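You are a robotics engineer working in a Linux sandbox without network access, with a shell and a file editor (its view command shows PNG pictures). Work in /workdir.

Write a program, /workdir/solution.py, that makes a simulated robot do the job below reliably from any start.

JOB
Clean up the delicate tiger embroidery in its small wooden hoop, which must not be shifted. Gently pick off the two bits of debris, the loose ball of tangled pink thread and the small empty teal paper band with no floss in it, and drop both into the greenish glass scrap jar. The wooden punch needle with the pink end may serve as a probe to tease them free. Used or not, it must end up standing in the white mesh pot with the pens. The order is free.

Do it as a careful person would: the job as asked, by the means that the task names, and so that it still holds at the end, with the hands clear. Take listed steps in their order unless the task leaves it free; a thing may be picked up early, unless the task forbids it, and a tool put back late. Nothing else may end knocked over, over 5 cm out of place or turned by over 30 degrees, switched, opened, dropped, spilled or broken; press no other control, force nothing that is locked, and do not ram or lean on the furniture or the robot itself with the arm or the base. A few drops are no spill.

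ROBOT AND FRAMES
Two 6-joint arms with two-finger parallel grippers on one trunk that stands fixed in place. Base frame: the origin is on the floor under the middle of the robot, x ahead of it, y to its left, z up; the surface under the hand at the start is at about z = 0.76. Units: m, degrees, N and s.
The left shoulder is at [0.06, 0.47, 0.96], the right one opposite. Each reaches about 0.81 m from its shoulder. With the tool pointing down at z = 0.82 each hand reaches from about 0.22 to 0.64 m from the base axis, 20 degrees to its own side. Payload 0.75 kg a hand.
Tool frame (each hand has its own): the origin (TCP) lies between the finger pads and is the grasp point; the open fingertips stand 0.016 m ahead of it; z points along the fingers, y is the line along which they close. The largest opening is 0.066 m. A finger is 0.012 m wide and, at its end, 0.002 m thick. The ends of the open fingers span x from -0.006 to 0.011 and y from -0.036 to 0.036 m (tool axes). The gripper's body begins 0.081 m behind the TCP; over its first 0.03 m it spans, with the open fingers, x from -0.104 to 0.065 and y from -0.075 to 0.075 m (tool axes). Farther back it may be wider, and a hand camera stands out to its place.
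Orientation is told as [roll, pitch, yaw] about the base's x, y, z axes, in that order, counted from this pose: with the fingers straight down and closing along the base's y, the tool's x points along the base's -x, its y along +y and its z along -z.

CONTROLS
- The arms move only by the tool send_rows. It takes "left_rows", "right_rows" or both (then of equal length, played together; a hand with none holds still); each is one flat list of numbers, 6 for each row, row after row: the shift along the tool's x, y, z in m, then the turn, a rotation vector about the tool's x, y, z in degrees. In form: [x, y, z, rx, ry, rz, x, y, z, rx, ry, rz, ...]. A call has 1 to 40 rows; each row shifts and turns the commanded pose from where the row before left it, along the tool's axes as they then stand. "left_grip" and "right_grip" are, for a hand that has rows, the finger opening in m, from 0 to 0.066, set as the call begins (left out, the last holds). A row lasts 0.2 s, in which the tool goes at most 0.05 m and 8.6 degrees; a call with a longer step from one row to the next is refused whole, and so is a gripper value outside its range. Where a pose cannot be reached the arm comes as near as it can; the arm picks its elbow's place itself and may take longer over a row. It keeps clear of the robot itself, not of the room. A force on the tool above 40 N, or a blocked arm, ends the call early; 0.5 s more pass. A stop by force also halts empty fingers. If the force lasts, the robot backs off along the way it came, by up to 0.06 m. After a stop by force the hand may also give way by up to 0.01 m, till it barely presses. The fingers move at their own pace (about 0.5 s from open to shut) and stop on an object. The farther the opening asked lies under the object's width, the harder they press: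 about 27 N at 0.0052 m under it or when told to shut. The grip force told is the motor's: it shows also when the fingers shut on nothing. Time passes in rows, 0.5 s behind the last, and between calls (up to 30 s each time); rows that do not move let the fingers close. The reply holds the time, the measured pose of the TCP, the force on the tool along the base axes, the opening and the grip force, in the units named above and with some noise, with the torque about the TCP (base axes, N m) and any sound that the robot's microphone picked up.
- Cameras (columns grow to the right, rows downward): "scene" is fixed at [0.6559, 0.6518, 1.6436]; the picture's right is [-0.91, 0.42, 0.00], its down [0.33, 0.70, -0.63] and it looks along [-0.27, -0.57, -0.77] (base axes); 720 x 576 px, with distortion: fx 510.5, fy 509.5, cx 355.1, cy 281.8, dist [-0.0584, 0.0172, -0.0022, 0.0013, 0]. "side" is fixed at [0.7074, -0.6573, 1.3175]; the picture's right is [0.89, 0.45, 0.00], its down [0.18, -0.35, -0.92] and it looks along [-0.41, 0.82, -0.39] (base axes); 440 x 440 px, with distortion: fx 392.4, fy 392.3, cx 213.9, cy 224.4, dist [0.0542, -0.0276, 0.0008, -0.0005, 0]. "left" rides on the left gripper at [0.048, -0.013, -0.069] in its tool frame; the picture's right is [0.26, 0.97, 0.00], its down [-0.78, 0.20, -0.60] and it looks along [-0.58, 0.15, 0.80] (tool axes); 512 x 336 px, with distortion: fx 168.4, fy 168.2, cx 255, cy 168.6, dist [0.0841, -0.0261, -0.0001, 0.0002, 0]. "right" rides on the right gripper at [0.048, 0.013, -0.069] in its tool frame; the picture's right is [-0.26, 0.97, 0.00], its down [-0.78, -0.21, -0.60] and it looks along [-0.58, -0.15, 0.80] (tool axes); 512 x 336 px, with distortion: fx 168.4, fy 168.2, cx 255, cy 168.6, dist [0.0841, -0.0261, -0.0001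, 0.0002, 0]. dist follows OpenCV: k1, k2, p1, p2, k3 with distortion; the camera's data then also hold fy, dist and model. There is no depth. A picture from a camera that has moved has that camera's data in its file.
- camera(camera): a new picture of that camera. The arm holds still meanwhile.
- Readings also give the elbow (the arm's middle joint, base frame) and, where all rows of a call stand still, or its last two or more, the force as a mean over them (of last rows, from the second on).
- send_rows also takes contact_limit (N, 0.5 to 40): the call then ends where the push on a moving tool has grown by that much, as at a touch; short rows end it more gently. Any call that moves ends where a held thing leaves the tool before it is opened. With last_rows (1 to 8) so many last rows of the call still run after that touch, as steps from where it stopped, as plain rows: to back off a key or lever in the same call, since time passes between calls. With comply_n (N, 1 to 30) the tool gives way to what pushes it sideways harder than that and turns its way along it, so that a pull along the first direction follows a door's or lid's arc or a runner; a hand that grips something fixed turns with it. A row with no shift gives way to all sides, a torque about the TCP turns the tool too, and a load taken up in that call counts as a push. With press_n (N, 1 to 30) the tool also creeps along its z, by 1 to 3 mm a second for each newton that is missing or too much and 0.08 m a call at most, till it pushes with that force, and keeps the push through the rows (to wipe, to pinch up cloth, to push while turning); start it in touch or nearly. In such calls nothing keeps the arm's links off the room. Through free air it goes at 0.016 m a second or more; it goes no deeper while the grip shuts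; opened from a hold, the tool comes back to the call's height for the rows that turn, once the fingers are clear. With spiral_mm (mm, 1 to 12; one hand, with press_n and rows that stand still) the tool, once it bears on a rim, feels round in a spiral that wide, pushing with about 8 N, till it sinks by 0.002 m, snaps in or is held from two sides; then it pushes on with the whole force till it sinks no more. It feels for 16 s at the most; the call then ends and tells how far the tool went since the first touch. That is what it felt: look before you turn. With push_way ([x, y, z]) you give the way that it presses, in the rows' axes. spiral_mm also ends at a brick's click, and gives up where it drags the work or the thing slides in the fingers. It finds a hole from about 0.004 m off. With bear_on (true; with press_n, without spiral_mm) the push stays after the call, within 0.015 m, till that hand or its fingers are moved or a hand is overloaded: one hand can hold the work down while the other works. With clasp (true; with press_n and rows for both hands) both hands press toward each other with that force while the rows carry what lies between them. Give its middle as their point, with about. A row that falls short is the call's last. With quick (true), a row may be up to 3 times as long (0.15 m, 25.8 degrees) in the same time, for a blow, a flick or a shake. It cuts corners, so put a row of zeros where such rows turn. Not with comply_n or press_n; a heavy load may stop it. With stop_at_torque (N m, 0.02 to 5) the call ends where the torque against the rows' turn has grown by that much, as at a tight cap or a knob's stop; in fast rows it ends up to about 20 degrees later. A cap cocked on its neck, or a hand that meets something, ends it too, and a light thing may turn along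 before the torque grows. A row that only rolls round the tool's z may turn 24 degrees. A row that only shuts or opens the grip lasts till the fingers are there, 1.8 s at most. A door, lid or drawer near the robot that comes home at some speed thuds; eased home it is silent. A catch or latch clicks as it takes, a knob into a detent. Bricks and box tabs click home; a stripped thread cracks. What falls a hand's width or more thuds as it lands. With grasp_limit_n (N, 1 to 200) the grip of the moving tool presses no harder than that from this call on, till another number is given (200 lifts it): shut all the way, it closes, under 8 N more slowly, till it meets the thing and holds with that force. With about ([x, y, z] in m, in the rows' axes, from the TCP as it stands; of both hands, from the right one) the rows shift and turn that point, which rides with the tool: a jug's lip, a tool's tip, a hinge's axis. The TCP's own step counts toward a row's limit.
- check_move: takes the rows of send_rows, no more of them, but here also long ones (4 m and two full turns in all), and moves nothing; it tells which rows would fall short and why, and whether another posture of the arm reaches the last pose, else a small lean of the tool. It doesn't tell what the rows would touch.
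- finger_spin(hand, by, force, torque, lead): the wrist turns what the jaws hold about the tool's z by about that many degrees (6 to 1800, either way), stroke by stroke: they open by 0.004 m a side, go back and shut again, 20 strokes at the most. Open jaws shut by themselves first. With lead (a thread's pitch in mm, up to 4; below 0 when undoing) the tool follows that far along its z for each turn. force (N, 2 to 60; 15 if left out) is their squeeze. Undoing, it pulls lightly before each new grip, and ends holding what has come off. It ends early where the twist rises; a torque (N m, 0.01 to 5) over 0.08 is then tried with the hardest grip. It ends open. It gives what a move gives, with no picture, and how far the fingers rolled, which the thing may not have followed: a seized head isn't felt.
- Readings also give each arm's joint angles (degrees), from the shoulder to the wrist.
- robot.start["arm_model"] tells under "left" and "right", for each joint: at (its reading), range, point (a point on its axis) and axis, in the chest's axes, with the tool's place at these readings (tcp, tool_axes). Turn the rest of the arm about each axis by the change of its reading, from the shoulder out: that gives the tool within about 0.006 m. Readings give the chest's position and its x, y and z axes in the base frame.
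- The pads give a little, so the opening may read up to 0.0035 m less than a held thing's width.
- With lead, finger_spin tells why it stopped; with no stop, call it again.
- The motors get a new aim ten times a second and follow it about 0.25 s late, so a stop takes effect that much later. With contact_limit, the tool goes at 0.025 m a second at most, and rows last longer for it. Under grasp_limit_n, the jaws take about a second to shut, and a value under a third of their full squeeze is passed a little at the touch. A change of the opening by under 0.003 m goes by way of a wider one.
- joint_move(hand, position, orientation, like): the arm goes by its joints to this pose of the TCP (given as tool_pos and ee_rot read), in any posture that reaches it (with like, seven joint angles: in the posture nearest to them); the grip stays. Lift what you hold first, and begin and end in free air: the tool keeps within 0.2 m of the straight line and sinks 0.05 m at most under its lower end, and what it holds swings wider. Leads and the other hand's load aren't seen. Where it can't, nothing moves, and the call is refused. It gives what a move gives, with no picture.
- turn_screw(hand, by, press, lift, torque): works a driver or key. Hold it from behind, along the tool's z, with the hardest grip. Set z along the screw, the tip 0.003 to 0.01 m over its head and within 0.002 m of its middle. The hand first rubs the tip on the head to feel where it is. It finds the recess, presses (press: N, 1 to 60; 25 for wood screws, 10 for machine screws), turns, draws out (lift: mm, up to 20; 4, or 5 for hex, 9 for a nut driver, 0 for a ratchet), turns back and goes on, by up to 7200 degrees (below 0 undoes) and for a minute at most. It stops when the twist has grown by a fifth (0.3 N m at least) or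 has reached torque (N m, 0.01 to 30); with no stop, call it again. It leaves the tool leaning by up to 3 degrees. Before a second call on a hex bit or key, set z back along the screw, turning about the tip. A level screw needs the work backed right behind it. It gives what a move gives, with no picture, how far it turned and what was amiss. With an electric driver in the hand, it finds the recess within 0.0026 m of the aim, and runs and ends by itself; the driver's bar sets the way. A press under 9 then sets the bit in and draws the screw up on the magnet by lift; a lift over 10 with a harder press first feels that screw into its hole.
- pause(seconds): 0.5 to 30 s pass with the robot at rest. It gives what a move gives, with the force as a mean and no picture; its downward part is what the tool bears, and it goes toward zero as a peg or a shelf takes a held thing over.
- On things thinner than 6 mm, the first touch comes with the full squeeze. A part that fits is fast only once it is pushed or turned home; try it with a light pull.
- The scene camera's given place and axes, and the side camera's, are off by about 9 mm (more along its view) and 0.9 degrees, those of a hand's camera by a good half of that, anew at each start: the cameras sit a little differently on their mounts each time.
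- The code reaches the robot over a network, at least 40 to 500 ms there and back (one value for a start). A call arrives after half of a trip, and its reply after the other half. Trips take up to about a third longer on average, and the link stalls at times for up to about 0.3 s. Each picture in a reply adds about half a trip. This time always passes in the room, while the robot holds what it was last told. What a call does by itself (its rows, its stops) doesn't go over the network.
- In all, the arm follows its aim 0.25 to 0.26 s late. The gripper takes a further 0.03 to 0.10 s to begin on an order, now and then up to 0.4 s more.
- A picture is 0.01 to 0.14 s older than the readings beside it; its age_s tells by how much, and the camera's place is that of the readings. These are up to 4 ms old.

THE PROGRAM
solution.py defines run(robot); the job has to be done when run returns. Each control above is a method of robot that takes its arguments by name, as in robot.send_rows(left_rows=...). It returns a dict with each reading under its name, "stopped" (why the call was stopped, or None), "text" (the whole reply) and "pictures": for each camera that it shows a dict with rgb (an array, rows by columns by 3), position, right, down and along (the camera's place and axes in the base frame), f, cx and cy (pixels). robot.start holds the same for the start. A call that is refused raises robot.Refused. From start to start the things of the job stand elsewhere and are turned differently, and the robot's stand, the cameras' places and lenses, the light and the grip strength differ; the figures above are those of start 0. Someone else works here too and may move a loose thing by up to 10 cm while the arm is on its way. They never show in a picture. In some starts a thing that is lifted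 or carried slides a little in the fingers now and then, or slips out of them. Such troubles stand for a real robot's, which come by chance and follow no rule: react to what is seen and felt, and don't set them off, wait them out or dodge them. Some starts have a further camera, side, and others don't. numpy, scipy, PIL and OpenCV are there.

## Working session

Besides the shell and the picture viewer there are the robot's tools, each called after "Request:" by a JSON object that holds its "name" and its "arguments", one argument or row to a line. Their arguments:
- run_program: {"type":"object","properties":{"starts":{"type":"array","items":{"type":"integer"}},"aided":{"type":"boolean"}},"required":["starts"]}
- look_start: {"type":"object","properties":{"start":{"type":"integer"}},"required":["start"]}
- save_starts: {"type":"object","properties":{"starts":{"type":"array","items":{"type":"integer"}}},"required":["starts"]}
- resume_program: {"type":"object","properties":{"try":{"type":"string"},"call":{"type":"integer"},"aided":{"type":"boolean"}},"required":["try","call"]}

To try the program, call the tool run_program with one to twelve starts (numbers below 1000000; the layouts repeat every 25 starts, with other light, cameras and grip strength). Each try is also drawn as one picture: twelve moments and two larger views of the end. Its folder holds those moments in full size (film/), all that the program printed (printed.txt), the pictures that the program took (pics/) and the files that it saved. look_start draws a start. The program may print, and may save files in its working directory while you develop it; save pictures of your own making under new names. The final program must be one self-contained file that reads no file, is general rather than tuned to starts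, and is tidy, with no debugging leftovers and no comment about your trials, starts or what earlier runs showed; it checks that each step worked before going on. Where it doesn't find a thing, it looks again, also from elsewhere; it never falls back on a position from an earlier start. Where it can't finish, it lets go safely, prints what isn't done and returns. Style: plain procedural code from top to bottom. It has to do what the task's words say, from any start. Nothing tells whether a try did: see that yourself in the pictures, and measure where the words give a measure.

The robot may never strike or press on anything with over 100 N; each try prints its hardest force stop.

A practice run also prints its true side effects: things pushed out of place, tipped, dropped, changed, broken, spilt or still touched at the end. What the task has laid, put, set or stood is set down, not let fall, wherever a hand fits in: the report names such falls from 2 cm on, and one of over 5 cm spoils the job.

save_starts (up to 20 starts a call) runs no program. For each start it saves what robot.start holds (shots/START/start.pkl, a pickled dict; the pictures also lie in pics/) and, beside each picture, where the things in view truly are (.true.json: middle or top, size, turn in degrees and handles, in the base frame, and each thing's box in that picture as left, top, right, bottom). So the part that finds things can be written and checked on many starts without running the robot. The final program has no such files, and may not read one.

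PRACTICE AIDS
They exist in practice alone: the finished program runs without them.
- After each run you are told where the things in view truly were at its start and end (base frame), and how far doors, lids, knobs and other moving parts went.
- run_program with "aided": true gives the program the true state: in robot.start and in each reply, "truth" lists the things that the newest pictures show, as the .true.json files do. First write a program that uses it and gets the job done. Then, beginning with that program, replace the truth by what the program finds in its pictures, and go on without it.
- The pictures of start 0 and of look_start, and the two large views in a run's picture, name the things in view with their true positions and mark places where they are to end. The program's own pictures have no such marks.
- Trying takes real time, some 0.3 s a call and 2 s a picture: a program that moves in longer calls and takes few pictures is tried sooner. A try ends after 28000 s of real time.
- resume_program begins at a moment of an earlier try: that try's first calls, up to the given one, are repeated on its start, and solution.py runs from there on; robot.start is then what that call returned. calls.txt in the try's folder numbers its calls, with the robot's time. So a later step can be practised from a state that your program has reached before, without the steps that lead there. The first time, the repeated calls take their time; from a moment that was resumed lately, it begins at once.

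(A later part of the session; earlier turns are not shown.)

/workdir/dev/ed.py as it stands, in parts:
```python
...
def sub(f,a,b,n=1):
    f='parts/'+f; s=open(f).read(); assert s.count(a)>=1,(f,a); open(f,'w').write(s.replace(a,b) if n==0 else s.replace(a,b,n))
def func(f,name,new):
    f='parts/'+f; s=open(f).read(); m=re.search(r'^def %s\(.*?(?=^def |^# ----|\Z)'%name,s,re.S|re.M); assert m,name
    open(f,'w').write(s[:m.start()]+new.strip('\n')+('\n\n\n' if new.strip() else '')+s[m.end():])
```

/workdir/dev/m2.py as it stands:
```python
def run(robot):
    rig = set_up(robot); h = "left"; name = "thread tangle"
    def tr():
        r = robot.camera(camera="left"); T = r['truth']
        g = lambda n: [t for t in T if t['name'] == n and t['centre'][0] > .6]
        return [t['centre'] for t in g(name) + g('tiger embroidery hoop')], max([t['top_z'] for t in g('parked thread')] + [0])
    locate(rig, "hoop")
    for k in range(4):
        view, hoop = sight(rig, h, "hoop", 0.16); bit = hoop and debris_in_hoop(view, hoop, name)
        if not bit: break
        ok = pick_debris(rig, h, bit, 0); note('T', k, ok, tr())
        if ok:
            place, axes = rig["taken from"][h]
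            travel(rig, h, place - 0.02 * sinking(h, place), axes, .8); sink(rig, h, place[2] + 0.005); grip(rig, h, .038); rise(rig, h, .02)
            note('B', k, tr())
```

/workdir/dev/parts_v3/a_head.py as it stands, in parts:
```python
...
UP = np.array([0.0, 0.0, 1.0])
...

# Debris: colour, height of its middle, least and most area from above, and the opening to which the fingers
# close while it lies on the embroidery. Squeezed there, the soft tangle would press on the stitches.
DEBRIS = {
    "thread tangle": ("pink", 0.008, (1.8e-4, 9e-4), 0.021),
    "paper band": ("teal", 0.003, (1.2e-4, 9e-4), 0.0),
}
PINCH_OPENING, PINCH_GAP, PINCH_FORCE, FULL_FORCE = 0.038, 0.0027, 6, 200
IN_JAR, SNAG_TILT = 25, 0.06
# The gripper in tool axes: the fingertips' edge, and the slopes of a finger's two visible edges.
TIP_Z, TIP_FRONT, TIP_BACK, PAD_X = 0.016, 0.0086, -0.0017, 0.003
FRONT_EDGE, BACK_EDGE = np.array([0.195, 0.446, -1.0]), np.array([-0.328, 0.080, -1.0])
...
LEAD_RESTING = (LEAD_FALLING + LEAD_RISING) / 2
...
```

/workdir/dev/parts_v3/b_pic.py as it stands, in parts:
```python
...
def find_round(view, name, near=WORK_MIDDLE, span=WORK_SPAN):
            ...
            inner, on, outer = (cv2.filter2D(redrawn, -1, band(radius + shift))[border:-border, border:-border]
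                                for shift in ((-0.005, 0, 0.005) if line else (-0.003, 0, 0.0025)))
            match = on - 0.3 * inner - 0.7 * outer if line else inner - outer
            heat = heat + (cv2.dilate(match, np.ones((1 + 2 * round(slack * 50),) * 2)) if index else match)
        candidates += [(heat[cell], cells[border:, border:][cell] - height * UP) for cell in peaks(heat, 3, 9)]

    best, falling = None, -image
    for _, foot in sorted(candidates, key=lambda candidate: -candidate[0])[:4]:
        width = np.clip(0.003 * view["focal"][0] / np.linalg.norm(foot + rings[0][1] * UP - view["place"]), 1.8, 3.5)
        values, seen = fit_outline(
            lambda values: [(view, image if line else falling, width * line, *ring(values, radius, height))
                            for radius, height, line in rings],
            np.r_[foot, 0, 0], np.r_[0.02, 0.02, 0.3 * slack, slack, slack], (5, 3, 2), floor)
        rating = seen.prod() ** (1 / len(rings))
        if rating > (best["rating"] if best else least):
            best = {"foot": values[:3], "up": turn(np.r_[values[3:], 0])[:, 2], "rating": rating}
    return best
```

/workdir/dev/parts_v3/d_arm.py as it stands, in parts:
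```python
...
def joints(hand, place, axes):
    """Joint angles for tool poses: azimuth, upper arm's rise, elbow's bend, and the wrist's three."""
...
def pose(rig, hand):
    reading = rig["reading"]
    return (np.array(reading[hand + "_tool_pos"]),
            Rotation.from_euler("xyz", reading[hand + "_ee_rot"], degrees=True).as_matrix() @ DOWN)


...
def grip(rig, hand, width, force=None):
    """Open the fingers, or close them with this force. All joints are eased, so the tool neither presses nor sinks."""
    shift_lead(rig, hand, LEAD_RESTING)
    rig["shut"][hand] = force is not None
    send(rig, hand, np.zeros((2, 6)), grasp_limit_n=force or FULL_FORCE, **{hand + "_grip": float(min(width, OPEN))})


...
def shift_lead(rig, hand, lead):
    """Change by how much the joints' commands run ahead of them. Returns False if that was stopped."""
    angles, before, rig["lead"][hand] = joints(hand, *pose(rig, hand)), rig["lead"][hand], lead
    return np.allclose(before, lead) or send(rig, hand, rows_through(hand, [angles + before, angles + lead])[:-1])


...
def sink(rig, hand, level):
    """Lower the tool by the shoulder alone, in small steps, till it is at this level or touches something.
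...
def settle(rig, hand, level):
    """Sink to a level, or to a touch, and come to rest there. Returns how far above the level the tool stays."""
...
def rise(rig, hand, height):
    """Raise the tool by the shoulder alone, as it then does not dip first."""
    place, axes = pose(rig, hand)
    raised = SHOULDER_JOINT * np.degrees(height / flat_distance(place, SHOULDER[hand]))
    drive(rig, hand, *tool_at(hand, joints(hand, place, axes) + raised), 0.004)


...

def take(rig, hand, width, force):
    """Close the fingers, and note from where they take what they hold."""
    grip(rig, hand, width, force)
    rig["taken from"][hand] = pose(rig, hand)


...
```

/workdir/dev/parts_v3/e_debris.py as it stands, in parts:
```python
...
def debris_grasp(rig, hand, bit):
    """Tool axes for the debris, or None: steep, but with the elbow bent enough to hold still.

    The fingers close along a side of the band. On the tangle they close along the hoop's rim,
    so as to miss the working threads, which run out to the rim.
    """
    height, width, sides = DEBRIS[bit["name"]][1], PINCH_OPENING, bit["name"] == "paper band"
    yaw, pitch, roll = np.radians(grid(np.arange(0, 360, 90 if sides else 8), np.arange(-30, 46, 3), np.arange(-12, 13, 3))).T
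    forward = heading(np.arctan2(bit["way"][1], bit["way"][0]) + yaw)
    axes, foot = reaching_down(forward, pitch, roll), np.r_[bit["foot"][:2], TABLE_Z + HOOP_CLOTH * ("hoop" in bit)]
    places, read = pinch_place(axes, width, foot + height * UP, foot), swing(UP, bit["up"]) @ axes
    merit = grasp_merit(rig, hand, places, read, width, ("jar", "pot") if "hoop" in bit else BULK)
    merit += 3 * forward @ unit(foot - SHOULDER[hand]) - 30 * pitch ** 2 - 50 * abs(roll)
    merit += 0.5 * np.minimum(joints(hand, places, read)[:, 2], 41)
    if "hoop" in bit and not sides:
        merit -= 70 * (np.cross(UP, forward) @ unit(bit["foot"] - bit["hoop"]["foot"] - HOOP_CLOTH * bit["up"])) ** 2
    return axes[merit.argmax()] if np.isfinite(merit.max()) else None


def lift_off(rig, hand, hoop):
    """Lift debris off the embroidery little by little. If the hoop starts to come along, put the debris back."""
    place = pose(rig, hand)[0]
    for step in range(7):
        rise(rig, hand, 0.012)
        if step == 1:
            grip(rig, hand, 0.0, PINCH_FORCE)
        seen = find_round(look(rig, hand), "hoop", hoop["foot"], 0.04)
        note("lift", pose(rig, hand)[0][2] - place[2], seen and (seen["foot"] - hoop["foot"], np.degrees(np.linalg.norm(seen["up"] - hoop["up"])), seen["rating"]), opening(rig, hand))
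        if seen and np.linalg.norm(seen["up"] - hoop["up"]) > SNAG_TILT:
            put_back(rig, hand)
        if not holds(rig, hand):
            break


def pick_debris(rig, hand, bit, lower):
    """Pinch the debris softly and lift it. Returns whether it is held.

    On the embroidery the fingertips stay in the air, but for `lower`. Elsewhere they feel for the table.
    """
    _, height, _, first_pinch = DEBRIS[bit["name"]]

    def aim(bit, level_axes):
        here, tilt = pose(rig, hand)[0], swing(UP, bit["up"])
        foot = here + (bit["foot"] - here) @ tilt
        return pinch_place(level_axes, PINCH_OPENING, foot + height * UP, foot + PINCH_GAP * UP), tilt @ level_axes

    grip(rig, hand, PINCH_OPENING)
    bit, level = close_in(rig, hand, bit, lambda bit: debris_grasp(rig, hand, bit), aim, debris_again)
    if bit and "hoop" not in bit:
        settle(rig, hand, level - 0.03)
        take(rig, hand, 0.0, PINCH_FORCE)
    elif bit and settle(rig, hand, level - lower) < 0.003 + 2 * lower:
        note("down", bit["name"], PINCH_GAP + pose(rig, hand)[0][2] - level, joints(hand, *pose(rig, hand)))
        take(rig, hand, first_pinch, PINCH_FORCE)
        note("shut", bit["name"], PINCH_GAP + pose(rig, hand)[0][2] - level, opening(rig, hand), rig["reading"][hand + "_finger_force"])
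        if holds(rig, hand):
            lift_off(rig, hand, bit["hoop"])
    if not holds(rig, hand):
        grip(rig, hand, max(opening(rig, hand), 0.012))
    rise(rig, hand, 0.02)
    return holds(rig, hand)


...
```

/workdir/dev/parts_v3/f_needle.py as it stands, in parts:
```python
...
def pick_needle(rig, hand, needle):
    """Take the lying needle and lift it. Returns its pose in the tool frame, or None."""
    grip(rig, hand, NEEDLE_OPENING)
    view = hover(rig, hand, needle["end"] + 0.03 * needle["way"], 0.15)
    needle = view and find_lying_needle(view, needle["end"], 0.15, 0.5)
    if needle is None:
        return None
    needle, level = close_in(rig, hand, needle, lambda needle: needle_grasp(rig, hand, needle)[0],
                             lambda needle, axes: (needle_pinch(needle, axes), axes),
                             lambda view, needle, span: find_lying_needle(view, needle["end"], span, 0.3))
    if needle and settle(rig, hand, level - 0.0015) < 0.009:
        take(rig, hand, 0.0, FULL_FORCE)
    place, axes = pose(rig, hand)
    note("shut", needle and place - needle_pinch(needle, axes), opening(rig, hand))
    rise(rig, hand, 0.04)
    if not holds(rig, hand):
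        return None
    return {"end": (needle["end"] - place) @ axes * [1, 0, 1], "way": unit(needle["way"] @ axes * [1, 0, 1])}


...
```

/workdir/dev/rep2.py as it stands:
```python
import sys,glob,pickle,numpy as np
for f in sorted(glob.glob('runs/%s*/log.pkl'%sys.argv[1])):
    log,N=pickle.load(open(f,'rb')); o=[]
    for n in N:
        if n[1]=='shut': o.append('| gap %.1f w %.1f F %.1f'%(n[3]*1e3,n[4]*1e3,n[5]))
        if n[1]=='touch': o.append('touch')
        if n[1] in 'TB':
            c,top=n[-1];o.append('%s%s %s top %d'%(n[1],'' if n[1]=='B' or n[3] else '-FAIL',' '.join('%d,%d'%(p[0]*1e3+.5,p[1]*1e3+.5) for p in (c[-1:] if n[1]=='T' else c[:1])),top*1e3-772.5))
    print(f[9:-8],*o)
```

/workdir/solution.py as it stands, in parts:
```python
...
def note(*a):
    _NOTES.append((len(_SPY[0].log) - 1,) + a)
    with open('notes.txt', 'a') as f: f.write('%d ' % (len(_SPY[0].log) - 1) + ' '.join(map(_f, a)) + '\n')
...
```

Request:
{"name": "run_program", "arguments": {
  "starts": [10,21,9,17],
  "aided": true
}}

```text
start 10: the program ran to its end; ended at 319 s after 254 calls; force stops 0; side effects: none; picture: runs/040_start10/film.png
truly, at the start (base frame, m): thread tangle middle [0.654, 0.37, 0.781], turned 67.0 degrees; scrap jar middle [0.468, 0.221, 0.803], turned 10.0 degrees; empty skein band middle [0.646, 0.33, 0.775], turned -90.0 degrees; punch needle middle [0.414, 0.02, 0.769], turned -90.0 degrees; pen pot middle [0.35, -0.1, 0.809], turned -90.0 degrees; tiger embroidery hoop middle [0.664, 0.352, 0.767], turned -90.0 degrees; pen middle [0.343, -0.09, 0.823], turned 71.0 degrees; pen middle [0.35, -0.107, 0.823], turned -109.0 degrees; thread tangle middle [0.457, 0.234, 0.772], turned 10.0 degrees; thread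 tangle middle [0.485, 0.224, 0.772], turned 10.0 degrees; parked thread middle [0.645, 0.399, 0.773]; linen cloth middle [0.636, 0.384, 0.764]; parked thread middle [0.695, 0.331, 0.772]; practice hoop middle [0.59, -0.048, 0.765], turned -70.0 degrees; butter floss skein middle [0.692, 0.504, 0.766], turned -90.0 degrees; hoop thumb screw middle [0.721, 0.376, 0.769], turned to -0.0 degrees (shut -360.0, open 360.0)
truly, at the end (base frame, m): thread tangle middle [0.658, 0.366, 0.781], turned 44.0 degrees; scrap jar middle [0.468, 0.221, 0.803], turned 10.0 degrees; empty skein band middle [0.646, 0.33, 0.775], turned -90.0 degrees; punch needle middle [0.414, 0.02, 0.769], turned -90.0 degrees; pen pot middle [0.35, -0.1, 0.809], turned -90.0 degrees; tiger embroidery hoop middle [0.663, 0.352, 0.767], turned -90.0 degrees; parked thread middle [0.645, 0.391, 0.781]; parked thread middle [0.641, 0.384, 0.777]; parked thread middle [0.639, 0.383, 0.776]; parked thread middle [0.648, 0.396, 0.777]; parked thread middle [0.659, 0.396, 0.774]; linen cloth middle [0.635, 0.384, 0.764]; parked thread middle [0.694, 0.331, 0.772]; parked thread middle [0.694, 0.318, 0.77]; parked thread middle [0.603, 0.368, 0.771]; hoop thumb screw middle [0.72, 0.376, 0.769], turned to -0.0 degrees (shut -360.0, open 360.0)
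truly, parts that move: hoop thumb screw turns from -360 (shut) to 360 (open) degrees: -0 at the start, -0 to -0 on the way, -0 at the end; winder crank turns from 0 (shut) to 360 (open) degrees: 0 at the start, 0 to 0 on the way, 0 at the end; winder chuck turns from 0 (shut) to 360 (open) degrees: 0 at the start, 0 to 0 on the way, 0 at the end
  STOP 29 stopped in row 3 (left hand): the held thing left the tool; the commanded pose is now the measured one
  STOP 96 stopped in row 2 (left hand): the held thing left the tool; the commanded pose is now the measured one
  STOP 99 stopped in row 3 (left hand): the held thing left the tool; the commanded pose is now the measured one
  STOP 157 stopped in row 2 (left hand): the held thing left the tool; the commanded pose is now the measured one
  STOP 159 stopped in row 6 (left hand): the held thing left the tool; the commanded pose is now the measured one
  STOP 219 stopped in row 2 (left hand): the held thing left the tool; the commanded pose is now the measured one
  STOP 221 stopped in row 4 (left hand): the held thing left the tool; the commanded pose is now the measured one
  STOP 224 stopped in row 2 (left hand): the held thing left the tool; the commanded pose is now the measured one

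start 21: the program ran to its end; ended at 289 s after 225 calls; force stops 0; side effects: none; picture: runs/040_start21/film.png
truly, at the start (base frame, m): thread tangle middle [0.654, 0.32, 0.781], turned 67.0 degrees; scrap jar middle [0.396, 0.175, 0.803], turned -12.0 degrees; empty skein band middle [0.646, 0.28, 0.775], turned -90.0 degrees; punch needle middle [0.414, -0.03, 0.769], turned -90.0 degrees; pen pot middle [0.35, -0.15, 0.809], turned -90.0 degrees; tiger embroidery hoop middle [0.664, 0.302, 0.767], turned -90.0 degrees; pen middle [0.343, -0.14, 0.823], turned 71.0 degrees; pen middle [0.35, -0.157, 0.823], turned -109.0 degrees; thread tangle middle [0.413, 0.172, 0.772], turned -12.0 degrees; thread tangle middle [0.391, 0.191, 0.772], turned -12.0 degrees; practice hoop middle [0.59, -0.098, 0.765], turned -70.0 degrees; floss cone middle [0.565, -0.27, 0.824], turned -90.0 degrees
truly, at the end (base frame, m): thread tangle middle [0.652, 0.315, 0.782], turned 65.0 degrees; scrap jar middle [0.396, 0.175, 0.803], turned -12.0 degrees; empty skein band middle [0.646, 0.279, 0.775], turned -90.0 degrees; punch needle middle [0.414, -0.03, 0.769], turned -90.0 degrees; pen pot middle [0.35, -0.15, 0.809], turned -90.0 degrees; tiger embroidery hoop middle [0.664, 0.302, 0.767], turned -90.0 degrees; parked thread middle [0.644, 0.335, 0.776]; parked thread middle [0.638, 0.336, 0.774]; parked thread middle [0.659, 0.347, 0.772]; parked thread middle [0.644, 0.346, 0.773]; parked thread middle [0.646, 0.349, 0.773]; linen cloth middle [0.637, 0.334, 0.764]; parked thread middle [0.696, 0.281, 0.772]; parked thread middle [0.605, 0.318, 0.771]; parked thread middle [0.697, 0.269, 0.77]; parked thread middle [0.628, 0.254, 0.772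]
truly, parts that move: winder crank turns from 0 (shut) to 360 (open) degrees: 0 at the start, 0 to 0 on the way, 0 at the end; winder chuck turns from 0 (shut) to 360 (open) degrees: 0 at the start, 0 to 0 on the way, 0 at the end; hoop thumb screw turns from -360 (shut) to 360 (open) degrees: -0 at the start, -0 to -0 on the way, -0 at the end
  STOP 27 stopped in row 2 (left hand): the held thing left the tool; the commanded pose is now the measured one
  STOP 29 stopped in row 2 (left hand): the held thing left the tool; the commanded pose is now the measured one
  STOP 93 stopped in row 2 (left hand): the held thing left the tool; the commanded pose is now the measured one
  STOP 150 stopped in row 2 (left hand): the held thing left the tool; the commanded pose is now the measured one

start 9: the program ran to its end; ended at 336 s after 246 calls; force stops 0; side effects: none; picture: runs/040_start9/film.png
truly, at the start (base frame, m): thread tangle middle [0.654, 0.37, 0.781], turned 67.0 degrees; scrap jar middle [0.394, 0.164, 0.803], turned 82.0 degrees; empty skein band middle [0.646, 0.329, 0.775], turned -90.0 degrees; punch needle middle [0.414, 0.02, 0.769], turned -90.0 degrees; pen pot middle [0.35, -0.1, 0.809], turned -90.0 degrees; tiger embroidery hoop middle [0.664, 0.351, 0.767], turned -90.0 degrees; pen middle [0.343, -0.09, 0.823], turned 71.0 degrees; pen middle [0.35, -0.107, 0.823], turned -109.0 degrees; thread tangle middle [0.396, 0.181, 0.772], turned 82.0 degrees; thread tangle middle [0.378, 0.158, 0.772], turned 82.0 degrees; parked thread middle [0.642, 0.395, 0.773]; linen cloth middle [0.636, 0.384, 0.764]; parked thread middle [0.645, 0.398, 0.773]; floss cone middle [0.565, -0.22, 0.824], turned -90.0 degrees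; practice hoop middle [0.59, -0.048, 0.765], turned -70.0 degrees; parked thread middle [0.695, 0.331, 0.772]
truly, at the end (base frame, m): thread tangle middle [0.663, 0.365, 0.781], turned 70.0 degrees; scrap jar middle [0.394, 0.164, 0.803], turned 82.0 degrees; empty skein band middle [0.647, 0.329, 0.775], turned -89.0 degrees; punch needle middle [0.414, 0.02, 0.769], turned -90.0 degrees; pen pot middle [0.35, -0.1, 0.809], turned -90.0 degrees; tiger embroidery hoop middle [0.663, 0.352, 0.767], turned -90.0 degrees; parked thread middle [0.643, 0.385, 0.776]; parked thread middle [0.662, 0.396, 0.774]; parked thread middle [0.637, 0.386, 0.773]; parked thread middle [0.642, 0.396, 0.773]; parked thread middle [0.644, 0.4, 0.774]; linen cloth middle [0.636, 0.384, 0.764]; parked thread middle [0.706, 0.362, 0.772]; parked thread middle [0.696, 0.326, 0.77]; parked thread middle [0.693, 0.317, 0.77]; parked thread middle [0.604, 0.368, 0.771]
truly, parts that move: winder crank turns from 0 (shut) to 360 (open) degrees: 0 at the start, 0 to 0 on the way, 0 at the end; winder chuck turns from 0 (shut) to 360 (open) degrees: 0 at the start, 0 to 0 on the way, 0 at the end; hoop thumb screw turns from -360 (shut) to 360 (open) degrees: -0 at the start, -0 to -0 on the way, -0 at the end
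  STOP 31 stopped in row 2 (left hand): the held thing left the tool; the commanded pose is now the measured one
  STOP 91 stopped in row 7 (left hand): the held thing left the tool; the commanded pose is now the measured one
  STOP 213 stopped in row 2 (left hand): the held thing left the tool; the commanded pose is now the measured one

start 17: the program ran to its end; ended at 185 s after 112 calls; force stops 0; side effects: none; picture: runs/040_start17/film.png
truly, at the start (base frame, m): thread tangle middle [0.654, 0.32, 0.781], turned 67.0 degrees; scrap jar middle [0.381, 0.154, 0.803], turned -118.0 degrees; empty skein band middle [0.646, 0.28, 0.775], turned -90.0 degrees; punch needle middle [0.414, -0.03, 0.769], turned -90.0 degrees; pen pot middle [0.35, -0.15, 0.809], turned -90.0 degrees; tiger embroidery hoop middle [0.664, 0.302, 0.767], turned -90.0 degrees; pen middle [0.343, -0.14, 0.823], turned 71.0 degrees; pen middle [0.35, -0.157, 0.823], turned -109.0 degrees; thread tangle middle [0.398, 0.155, 0.772], turned -118.0 degrees; thread tangle middle [0.373, 0.139, 0.772], turned -118.0 degrees; practice hoop middle [0.59, -0.098, 0.765], turned -70.0 degrees; floss cone middle [0.565, -0.27, 0.824], turned -90.0 degrees; linen cloth middle [0.636, 0.334, 0.764]
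truly, at the end (base frame, m): thread tangle middle [0.586, 0.328, 0.772], turned -151.0 degrees; scrap jar middle [0.381, 0.154, 0.803], turned -118.0 degrees; empty skein band middle [0.645, 0.28, 0.775], turned -90.0 degrees; punch needle middle [0.414, -0.03, 0.769], turned -90.0 degrees; pen pot middle [0.35, -0.15, 0.809], turned -90.0 degrees; tiger embroidery hoop middle [0.663, 0.302, 0.767], turned -90.0 degrees; parked thread middle [0.643, 0.348, 0.773]; linen cloth middle [0.635, 0.335, 0.764]; hoop thumb screw middle [0.721, 0.326, 0.769], turned to -0.0 degrees (shut -360.0, open 360.0); butter floss skein middle [0.692, 0.454, 0.766], turned -90.0 degrees; floss skein middle [0.77, 0.322, 0.768], turned -90.0 degrees; flame floss skein middle [0.756, 0.309, 0.768], turned -90.0 degrees; short floss hank middle [0.758, 0.364, 0.765], turned -90.0 degrees; salmon floss skein middle [0.782, 0.329, 0.768], turned -90.0 degrees; floss skein middle [0.788, 0.41, 0.768], turned -90.0 degrees; clear floss sleeve middle [0.803, 0.312, 0.774], turned -90.0 degrees
truly, parts that move: winder crank turns from 0 (shut) to 360 (open) degrees: 0 at the start, 0 to 0 on the way, 0 at the end; winder chuck turns from 0 (shut) to 360 (open) degrees: 0 at the start, 0 to 0 on the way, 0 at the end; hoop thumb screw turns from -360 (shut) to 360 (open) degrees: -0 at the start, -0 to -0 on the way, -0 at the end
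  STOP 30 stopped in row 2 (left hand): the held thing left the tool; the commanded pose is now the measured one
  STOP 102 stopped in row 1 (left hand): the held thing left the tool; the commanded pose is now the measured one
```

```bash
cd /workdir && python3 dev/rep2.py 040; python3 dev/calls.py 040_start17 92 106 | cut -c1-220; tail -12 runs/040_start17/notes.txt | cut -c1-200; cat dev/ed.py; python3 - <<'E'
import sys; sys.path.insert(0,'dev')
from ed import *
sub('b_pic.py','''        width = np.clip(0.003 * view["focal"][0] / np.linalg.norm(foot + rings[0][1] * UP - view["place"]), 1.8, 3.5)
''','''        scale = view["focal"][0] / np.linalg.norm(foot + rings[0][1] * UP - view["place"])
        width, reaches = np.clip(0.003 * scale, 1.8, 3.5), (8, 5, 5, 3, 2) if scale > 1000 else (5, 3, 2)
''')
sub('b_pic.py','slack, slack], (5, 3, 2), floor)','slack, slack], reaches, floor)')
func('d_arm.py','settle','''def settle(rig, hand, level, under=1.0):
    """Come to rest at a level, or on what is touched before. Returns how far above the level the tool stays.

    If the arm slips too far `under` the level, it rises and tries again.
    """
    for tries_left in range(10, -1, -1):
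        free = sink(rig, hand, level)
        shift_lead(rig, hand, LEAD_RESTING)
        height = pose(rig, hand)[0][2] - level
        note("eased", free, height)
        if height < -under and tries_left:
            rise(rig, hand, 0.004 - height)
        elif height < 0.0011 or not free:
            break
    return height
''')
sub('a_head.py','''# Debris: colour, height of its middle, least and most area from above, and the opening to which the fingers
# close while it lies on the embroidery. Squeezed there, the soft tangle would press on the stitches.
DEBRIS = {
    "thread tangle": ("pink", 0.008, (1.8e-4, 9e-4), 0.021),
    "paper band": ("teal", 0.003, (1.2e-4, 9e-4), 0.0),
}
PINCH_OPENING, PINCH_GAP, PINCH_FORCE, FULL_FORCE = 0.038, 0.0027, 6, 200''','''# Debris: colour, height of its middle, least and most area from above, and the force of the pinch.
DEBRIS = {
    "thread tangle": ("pink", 0.008, (1.8e-4, 9e-4), 3),
    "paper band": ("teal", 0.003, (1.2e-4, 9e-4), 6),
}
PINCH_OPENING, PINCH_GAP, FULL_FORCE = 0.038, 0.0025, 200''')
sub('e_debris.py','''    for step in range(7):
        rise(rig, hand, 0.012)
        if step == 1:
            grip(rig, hand, 0.0, PINCH_FORCE)
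''','''    for _ in range(7):
        rise(rig, hand, 0.012)
''')
sub('e_debris.py','_, height, _, first_pinch =','_, height, _, force =')
sub('e_debris.py','take(rig, hand, 0.0, PINCH_FORCE)','take(rig, hand, force)')
sub('e_debris.py','take(rig, hand, first_pinch, PINCH_FORCE)','take(rig, hand, force)')
sub('e_debris.py','settle(rig, hand, level - lower) < 0.003 + 2 * lower','-0.0015 < settle(rig, hand, level - lower, 0.0011) < 0.002 + 2 * lower')
sub('f_needle.py','take(rig, hand, 0.0, FULL_FORCE)','take(rig, hand, FULL_FORCE)')
sub('d_arm.py','def take(rig, hand, width, force):','def take(rig, hand, force):')
sub('d_arm.py','''    grip(rig, hand, width, force)
    rig["taken''','''    grip(rig, hand, 0.0, force)
    rig["taken''')
sub('../dev/m2.py','''        ok = pick_debris(''','''        DEBRIS[name] = DEBRIS[name][:3] + ([3, 2, 3, 2][k],)
        ok = pick_debris(''')
print('edited')
E
sh dev/build.sh dev dev/m2.py; python3 -c "import ast;ast.parse(open('solution.py').read())"
```

```text
start10 | gap 3.5 w 22.6 F 2.5 T 664,352 top 9 touch B 654,367 top 9 | gap 3.1 w 21.0 F 6.7 T 663,352 top 13 B 656,368 top 12 | gap 0.8 w 23.5 F 1.9 T 663,352 top 12 B 655,367 top 13 | gap 1.2 w 24.1 F 6.3 T 663,352 top 27 B 658,366 top 26
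start17 | gap 4.5 w 21.0 F 0.7 T 664,302 top 8 touch B 653,321 top 9 | gap 6.1 w 21.4 F 0.1 T-FAIL 663,302 top 9
start21 | gap 4.8 w 22.3 F 6.4 T 664,302 top 9 B 654,318 top 9 touch | gap 4.7 w 20.6 F 8.3 T 665,302 top 9 B 660,315 top 9 | gap 0.7 w 21.1 F 1.4 T 664,302 top 9 B 654,315 top 9 T-FAIL 664,302 top 9
start9 | gap 3.2 w 21.4 F 2.0 T 664,351 top 11 B 656,370 top 12 | gap 2.2 w 21.5 F 1.8 T 663,352 top 13 B 656,365 top 12 | gap 3.7 w 22.9 F 0.0 T 664,352 top 12 B 659,362 top 12 | gap 1.3 w 20.4 F 0.3 T 663,352 top 12 B 663,365 top 12
92 l 2 [ 1.1 -0.6  2.2  0.2  0.1 -0.1] [654.6 320.3 790. ] [-1.0, -18.6, -70.3] [ -8.7  17.6  31.6 -18.   68.8  67.3] 0.0376 0.0 [4.4, -0.9, 5.2] 
93 l 2 [ 0.7 -0.4  1.4  0.1  0.1 -0. ] [653.3 320.5 786.4] [-1.2, -18.5, -70.2] [ -8.7  17.3  31.8 -18.1  68.5  67.3] 0.0376 0.0 [6.6, -1.0, 4.1] 
94 l 2 [-4.3  2.2 -8.7 -0.7 -0.4  0.3] [653.  320.4 787.2] [-1.4, -18.5, -70.3] [ -8.7  17.3  31.6 -18.1  68.9  67.4] 0.0376 0.1 [-19.3, 3.2, -0.6] 
95 l 2 [0. 0. 0. 0. 0. 0.] [654.4 320.2 790.3] [-1.2, -18.6, -70.4] [ -8.7  17.6  31.6 -18.1  69.   67.4] 0.0214 0.1 [5.1, -1.4, 1.2] 
96 l 7 [ -9.5   4.8 -19.6  -1.7  -0.9   0.6] [654.9 320.  791.3] [-1.0, -18.7, -70.6] [ -8.7  17.7  31.6 -18.2  68.9  67.6] 0.0214 0.0 [20.9, -4.2, -6.1] 
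97 camera {'camera': 'left'}
98 l 7 [ -5.3   2.7 -10.9  -0.9  -0.5   0.3] [657.4 319.6 801. ] [-0.3, -19.0, -70.8] [ -8.7  18.6  31.6 -18.1  69.1  67.5] 0.0214 0.2 [-1.3, -0.5, -9.1] 
99 l 2 [ 4.3 -2.2  8.7  0.8  0.4 -0.3] [658.  319.6 802. ] [0.1, -19.1, -71.0] [ -8.7  18.7  31.6 -18.   68.8  67.6] 0.0214 0.1 [17.3, -2.5, -2.7] 
100 l 2 [0. 0. 0. 0. 0. 0.] [658.1 319.9 802.4] [0.1, -19.1, -70.6] [ -8.7  18.7  31.6 -18.   68.7  67.2] 0.0102 4.0 [21.4, -3.1, 0.2] 
101 camera {'camera': 'left'}
102 l 7 [ -9.5   4.8 -19.6  -1.7  -1.    0.6] [658.2 319.9 802.4] [0.1, -19.1, -70.7] [ -8.7  18.7  31.6 -18.   68.8  67.3] 0.0 3.4 [-10.1, 0.9, -0.6] stopped in row 1 (left hand): the held thing left the tool; the comma
103 pause {'seconds': 1.0}
104 camera {'camera': 'left'}
105 l 2 [-2.6  1.6 -4.7 -0.5 -0.3  0.2] [660.4 319.6 806.6] [0.4, -19.2, -70.9] [ -8.7  19.1  31.6 -18.   68.9  67.3] 0.0 3.0 [-14.3, 1.9, -1.7] 
106 l 2 [0. 0. 0. 0. 0. 0.] [660.4 319.6 806.8] [0.4, -19.2, -70.9] [ -8.7  19.1  31.6 -18.   68.9  67.3] 0.012 0.0 [4.8, -0.1, 0.9] 
66 touch -0.006354 9.2 0.0015
70 B 0 (([0.653 0.321 0.781] [0.663 0.302 0.767]) 0.782)
80 off 0.065 0.06262 [-0.0104 -0.0068 0] [0.6 -22.1 -71.8] [-8.783 22.9 31.61 -20.4 71.44 67.78]
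82 off 0.024 0.02311 [0.0018 0.0013 0] [0.8 -19.6 -71.2] [-8.721 19.44 31.66 -18.2 68.72 67.64]
89 off 0.024 0.008305 [0.003 0.0005 0] [-0.5 -19 -70.4] [-8.716 18.03 31.61 -18.19 68.62 67.29]
94 eased True 0.0003048
94 down thread tangle 0.003005 [-8.705 17.3 31.61 -18.15 68.92 67.39]
95 shut thread tangle 0.006105 0.0214 0.1
97 lift 0.001 ([-0.0017 0.0014 0.0001] 2.287 0.4778) 0.0214
101 lift 0.0121 ([0.0001 0.0011 -0.0001] 0.1848 0.6667) 0.0102
104 lift 0.0122 ([0.0003 0.001 -0.0002] 0.05602 0.7) 0
108 T 1 False (([0.663 0.302 0.767]) 0.782)
import re
def sub(f,a,b,n=1):
    f='parts/'+f; s=open(f).read(); assert s.count(a)>=1,(f,a); open(f,'w').write(s.replace(a,b) if n==0 else s.replace(a,b,n))
def func(f,name,new):
    f='parts/'+f; s=open(f).read(); m=re.search(r'^def %s\(.*?(?=^def |^# ----|\Z)'%name,s,re.S|re.M); assert m,name
    open(f,'w').write(s[:m.start()]+new.strip('\n')+('\n\n\n' if new.strip() else '')+s[m.end():])
edited
```

```bash
cd /workdir && python3 - <<'E'
import sys; sys.path.insert(0,'dev')
from ed import *
sub('d_arm.py','''        shift_lead(rig, hand, LEAD_RESTING)
        height = pose''','''        shift_lead(rig, hand, LEAD_RESTING)
        rig["reading"] = rig["robot"].pause(seconds=0.8)
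        height = pose''')
sub('e_debris.py','merit += 0.5 * np.minimum(joints(hand, places, read)[:, 2], 41)','merit += 0.9 * np.minimum(joints(hand, places, read)[:, 2], 40)')
sub('a_head.py','0.016, 0.0086, -0.0017, 0.003','0.016, 0.0086, -0.0017, 0.004')
E
sh dev/build.sh dev dev/m2.py; python3 -c "import ast;ast.parse(open('solution.py').read())"; grep -n "under=1.0" solution.py
```

```text
535:def settle(rig, hand, level, under=1.0):
```

Request:
{"name": "run_program", "arguments": {
  "starts": [10,21,9,17],
  "aided": true
}}

```text
start 10: the program ran to its end; ended at 352 s after 284 calls; force stops 0; side effects: none; picture: runs/041_start10/film.png
truly, at the start (base frame, m): thread tangle middle [0.654, 0.37, 0.781], turned 67.0 degrees; scrap jar middle [0.468, 0.221, 0.803], turned 10.0 degrees; empty skein band middle [0.646, 0.33, 0.775], turned -90.0 degrees; punch needle middle [0.414, 0.02, 0.769], turned -90.0 degrees; pen pot middle [0.35, -0.1, 0.809], turned -90.0 degrees; tiger embroidery hoop middle [0.664, 0.352, 0.767], turned -90.0 degrees; pen middle [0.343, -0.09, 0.823], turned 71.0 degrees; pen middle [0.35, -0.107, 0.823], turned -109.0 degrees; thread tangle middle [0.457, 0.234, 0.772], turned 10.0 degrees; thread tangle middle [0.485, 0.224, 0.772], turned 10.0 degrees; parked thread middle [0.645, 0.399, 0.773]; linen cloth middle [0.636, 0.384, 0.764]; parked thread middle [0.695, 0.331, 0.772]; practice hoop middle [0.59, -0.048, 0.765], turned -70.0 degrees; butter floss skein middle [0.692, 0.504, 0.766], turned -90.0 degrees; hoop thumb screw middle [0.721, 0.376, 0.769], turned to -0.0 degrees (shut -360.0, open 360.0)
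truly, at the end (base frame, m): thread tangle middle [0.652, 0.368, 0.781], turned 56.0 degrees; scrap jar middle [0.468, 0.221, 0.803], turned 10.0 degrees; empty skein band middle [0.646, 0.33, 0.775], turned -90.0 degrees; punch needle middle [0.414, 0.02, 0.769], turned -90.0 degrees; pen pot middle [0.35, -0.1, 0.809], turned -90.0 degrees; tiger embroidery hoop middle [0.663, 0.352, 0.767], turned -90.0 degrees; parked thread middle [0.643, 0.385, 0.776]; parked thread middle [0.637, 0.386, 0.772]; parked thread middle [0.659, 0.397, 0.772]; parked thread middle [0.645, 0.397, 0.774]; parked thread middle [0.639, 0.396, 0.773]; linen cloth middle [0.636, 0.384, 0.764]; parked thread middle [0.695, 0.331, 0.772]; parked thread middle [0.604, 0.368, 0.771]; parked thread middle [0.694, 0.317, 0.77]; hoop thumb screw middle [0.721, 0.376, 0.769], turned to 0.0 degrees (shut -360.0, open 360.0)
truly, parts that move: hoop thumb screw turns from -360 (shut) to 360 (open) degrees: -0 at the start, -0 to -0 on the way, 0 at the end; winder crank turns from 0 (shut) to 360 (open) degrees: 0 at the start, 0 to 0 on the way, 0 at the end; winder chuck turns from 0 (shut) to 360 (open) degrees: 0 at the start, 0 to 0 on the way, 0 at the end

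start 21: the program ran to its end; ended at 322 s after 255 calls; force stops 0; side effects: none; picture: runs/041_start21/film.png
truly, at the start (base frame, m): thread tangle middle [0.654, 0.32, 0.781], turned 67.0 degrees; scrap jar middle [0.396, 0.175, 0.803], turned -12.0 degrees; empty skein band middle [0.646, 0.28, 0.775], turned -90.0 degrees; punch needle middle [0.414, -0.03, 0.769], turned -90.0 degrees; pen pot middle [0.35, -0.15, 0.809], turned -90.0 degrees; tiger embroidery hoop middle [0.664, 0.302, 0.767], turned -90.0 degrees; pen middle [0.343, -0.14, 0.823], turned 71.0 degrees; pen middle [0.35, -0.157, 0.823], turned -109.0 degrees; thread tangle middle [0.413, 0.172, 0.772], turned -12.0 degrees; thread tangle middle [0.391, 0.191, 0.772], turned -12.0 degrees; practice hoop middle [0.59, -0.098, 0.765], turned -70.0 degrees; floss cone middle [0.565, -0.27, 0.824], turned -90.0 degrees
truly, at the end (base frame, m): thread tangle middle [0.648, 0.313, 0.783], turned -166.0 degrees; scrap jar middle [0.396, 0.175, 0.803], turned -12.0 degrees; empty skein band middle [0.646, 0.28, 0.775], turned -90.0 degrees; punch needle middle [0.414, -0.03, 0.769], turned -90.0 degrees; pen pot middle [0.35, -0.15, 0.809], turned -90.0 degrees; tiger embroidery hoop middle [0.664, 0.302, 0.767], turned -90.0 degrees; parked thread middle [0.643, 0.335, 0.776]; parked thread middle [0.648, 0.34, 0.775]; parked thread middle [0.653, 0.344, 0.775]; parked thread middle [0.653, 0.346, 0.776]; parked thread middle [0.647, 0.35, 0.776]; linen cloth middle [0.636, 0.334, 0.764]; parked thread middle [0.604, 0.318, 0.771]; parked thread middle [0.695, 0.281, 0.772]; parked thread middle [0.627, 0.253, 0.772]; hoop thumb screw middle [0.721, 0.326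, 0.769], turned to 0.0 degrees (shut -360.0, open 360.0)
truly, parts that move: winder crank turns from 0 (shut) to 360 (open) degrees: 0 at the start, 0 to 0 on the way, 0 at the end; winder chuck turns from 0 (shut) to 360 (open) degrees: 0 at the start, 0 to 0 on the way, 0 at the end; hoop thumb screw turns from -360 (shut) to 360 (open) degrees: -0 at the start, -0 to -0 on the way, 0 at the end

start 9: the program ran to its end; ended at 356 s after 264 calls; force stops 0; side effects: none; picture: runs/041_start9/film.png
truly, at the start (base frame, m): thread tangle middle [0.654, 0.37, 0.781], turned 67.0 degrees; scrap jar middle [0.394, 0.164, 0.803], turned 82.0 degrees; empty skein band middle [0.646, 0.329, 0.775], turned -90.0 degrees; punch needle middle [0.414, 0.02, 0.769], turned -90.0 degrees; pen pot middle [0.35, -0.1, 0.809], turned -90.0 degrees; tiger embroidery hoop middle [0.664, 0.351, 0.767], turned -90.0 degrees; pen middle [0.343, -0.09, 0.823], turned 71.0 degrees; pen middle [0.35, -0.107, 0.823], turned -109.0 degrees; thread tangle middle [0.396, 0.181, 0.772], turned 82.0 degrees; thread tangle middle [0.378, 0.158, 0.772], turned 82.0 degrees; parked thread middle [0.642, 0.395, 0.773]; linen cloth middle [0.636, 0.384, 0.764]; parked thread middle [0.645, 0.398, 0.773]; floss cone middle [0.565, -0.22, 0.824], turned -90.0 degrees; practice hoop middle [0.59, -0.048, 0.765], turned -70.0 degrees; parked thread middle [0.695, 0.331, 0.772]
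truly, at the end (base frame, m): thread tangle middle [0.659, 0.368, 0.781], turned 54.0 degrees; scrap jar middle [0.394, 0.164, 0.803], turned 82.0 degrees; empty skein band middle [0.646, 0.33, 0.775], turned -90.0 degrees; punch needle middle [0.414, 0.02, 0.769], turned -90.0 degrees; pen pot middle [0.35, -0.1, 0.809], turned -90.0 degrees; tiger embroidery hoop middle [0.664, 0.352, 0.767], turned -90.0 degrees; parked thread middle [0.643, 0.385, 0.776]; parked thread middle [0.638, 0.386, 0.773]; parked thread middle [0.66, 0.397, 0.773]; parked thread middle [0.643, 0.397, 0.774]; parked thread middle [0.643, 0.396, 0.772]; linen cloth middle [0.636, 0.384, 0.764]; parked thread middle [0.695, 0.331, 0.772]; parked thread middle [0.604, 0.368, 0.771]; parked thread middle [0.694, 0.317, 0.77]; hoop thumb screw middle [0.721, 0.375, 0.769], turned to -0.0 degrees (shut -360.0, open 360.0)
truly, parts that move: winder crank turns from 0 (shut) to 360 (open) degrees: 0 at the start, 0 to 0 on the way, 0 at the end; winder chuck turns from 0 (shut) to 360 (open) degrees: 0 at the start, 0 to 0 on the way, 0 at the end; hoop thumb screw turns from -360 (shut) to 360 (open) degrees: -0 at the start, -0 to -0 on the way, -0 at the end

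start 17: the program ran to its end; ended at 392 s after 240 calls; force stops 0; side effects: none; picture: runs/041_start17/film.png
truly, at the start (base frame, m): thread tangle middle [0.654, 0.32, 0.781], turned 67.0 degrees; scrap jar middle [0.381, 0.154, 0.803], turned -118.0 degrees; empty skein band middle [0.646, 0.28, 0.775], turned -90.0 degrees; punch needle middle [0.414, -0.03, 0.769], turned -90.0 degrees; pen pot middle [0.35, -0.15, 0.809], turned -90.0 degrees; tiger embroidery hoop middle [0.664, 0.302, 0.767], turned -90.0 degrees; pen middle [0.343, -0.14, 0.823], turned 71.0 degrees; pen middle [0.35, -0.157, 0.823], turned -109.0 degrees; thread tangle middle [0.398, 0.155, 0.772], turned -118.0 degrees; thread tangle middle [0.373, 0.139, 0.772], turned -118.0 degrees; practice hoop middle [0.59, -0.098, 0.765], turned -70.0 degrees; floss cone middle [0.565, -0.27, 0.824], turned -90.0 degrees; linen cloth middle [0.636, 0.334, 0.764]
truly, at the end (base frame, m): thread tangle middle [0.653, 0.316, 0.781], turned 173.0 degrees; scrap jar middle [0.381, 0.154, 0.803], turned -118.0 degrees; empty skein band middle [0.649, 0.283, 0.775], turned -93.0 degrees; punch needle middle [0.414, -0.03, 0.769], turned -90.0 degrees; pen pot middle [0.35, -0.15, 0.809], turned -90.0 degrees; tiger embroidery hoop middle [0.668, 0.304, 0.767], turned -93.0 degrees; parked thread middle [0.65, 0.338, 0.776]; parked thread middle [0.64, 0.339, 0.772]; parked thread middle [0.64, 0.345, 0.774]; parked thread middle [0.658, 0.349, 0.771]; parked thread middle [0.639, 0.348, 0.774]; linen cloth middle [0.642, 0.337, 0.764]; parked thread middle [0.61, 0.323, 0.771]; parked thread middle [0.699, 0.283, 0.772]; hoop thumb screw middle [0.727, 0.325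, 0.769], turned to 0.0 degrees (shut -360.0, open 360.0); flame floss skein middle [0.757, 0.31, 0.768], turned -91.0 degrees
truly, parts that move: winder crank turns from 0 (shut) to 360 (open) degrees: 0 at the start, 0 to 0 on the way, 0 at the end; winder chuck turns from 0 (shut) to 360 (open) degrees: 0 at the start, 0 to 0 on the way, 0 at the end; hoop thumb screw turns from -360 (shut) to 360 (open) degrees: -0 at the start, -0 to -0 on the way, 0 at the end
```

```bash
cd /workdir && python3 dev/rep2.py 041; grep -E "eased|down|shut|^[0-9]+ [TB] |touch" runs/041_start17/notes.txt | cut -c1-150; grep -hE "eased|down" runs/041_start{10,9,21}/notes.txt | awk '{printf "%s ", ($2=="down") ? "|" : sprintf("%.1f",$4*1000)}'
```

```text
start10 | gap 1.1 w 23.8 F 1.7 T 664,352 top 14 B 652,370 top 14 | gap 1.8 w 23.3 F 1.2 T 664,352 top 12 B 652,369 top 13 | gap 3.0 w 19.8 F 1.5 T 664,352 top 11 B 651,369 top 12 | gap 2.7 w 22.1 F 5.7 T 663,352 top 11 B 652,368 top 11
start17 | gap 1.6 w 17.8 F 9.6 T 668,303 top 10 B 654,319 top 12 | gap 2.8 w 18.6 F 8.0 T 667,303 top 11 B 655,322 top 10 | gap 2.3 w 17.8 F 8.9 T 667,303 top 11 B 656,324 top 11 | gap 1.3 w 15.9 F 11.2 T 668,304 top 12 B 653,316 top 13
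start21 | gap 2.7 w 22.4 F 2.6 T 664,302 top 9 B 655,321 top 9 | gap 3.7 w 14.3 F 1.9 T 664,302 top 8 B 647,313 top 10 | gap 3.7 w 18.0 F 1.7 T 664,302 top 11 B 650,315 top 10 | gap 2.7 w 19.7 F 2.3 T 664,302 top 11 B 648,313 top 11
start9 touch touch | gap 3.5 w 21.9 F 2.4 T 664,351 top 9 B 654,367 top 10 | gap 3.3 w 21.2 F 3.0 T 664,351 top 11 B 654,367 top 10 | gap 2.0 w 21.7 F 2.4 T 664,351 top 10 B 653,368 top 10 | gap 3.8 w 22.8 F 1.1 T 664,352 top 10 B 659,368 top 10
30 eased True 0.000383
30 down thread tangle 0.002883 [-9.305 19.24 35.43 -17.31 65.23 62.65]
31 shut thread tangle 0.001583 0.0178 9.6
47 T 0 True (([0.675 0.318 0.881] [0.668 0.303 0.767]) 0.783)
61 B 0 (([0.654 0.319 0.781] [0.668 0.303 0.767]) 0.785)
87 eased True 0.0009189
87 down thread tangle 0.003419 [-10.85 17.74 31.61 -12.17 66.83 51.69]
88 shut thread tangle 0.002819 0.0186 8
104 T 1 True (([0.675 0.318 0.88] [0.667 0.303 0.767]) 0.784)
118 B 1 (([0.655 0.322 0.781] [0.667 0.303 0.767]) 0.783)
143 eased True -5.25e-05
143 down thread tangle 0.002447 [-10.35 17.97 32.34 -12.78 66.37 53.68]
144 shut thread tangle 0.002347 0.0178 8.9
160 T 2 True (([0.677 0.322 0.881] [0.667 0.303 0.767]) 0.784)
175 B 2 (([0.656 0.324 0.782] [0.667 0.303 0.767]) 0.784)
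200 eased True 0.003031
203 eased True 0.001731
207 eased True 0.0007308
207 down thread tangle 0.003231 [-8.937 17.51 31.92 -16.91 67.05 61.51]
208 shut thread tangle 0.001331 0.0159 11.2
224 T 3 True (([0.682 0.314 0.89] [0.668 0.304 0.767]) 0.785)
240 B 3 (([0.653 0.316 0.781] [0.668 0.304 0.767]) 0.786)
1.8 1.1 -0.6 | -0.5 | -1.9 -1.9 4.5 3.6 2.6 1.2 2.0 0.5 | 0.5 | -2.0 0.3 | -1.2 0.7 | -0.7 | 1.0 | 3.7 3.7 1.8 0.5 | 1.0 | 0.9 | -1.1 -0.0 | 
```

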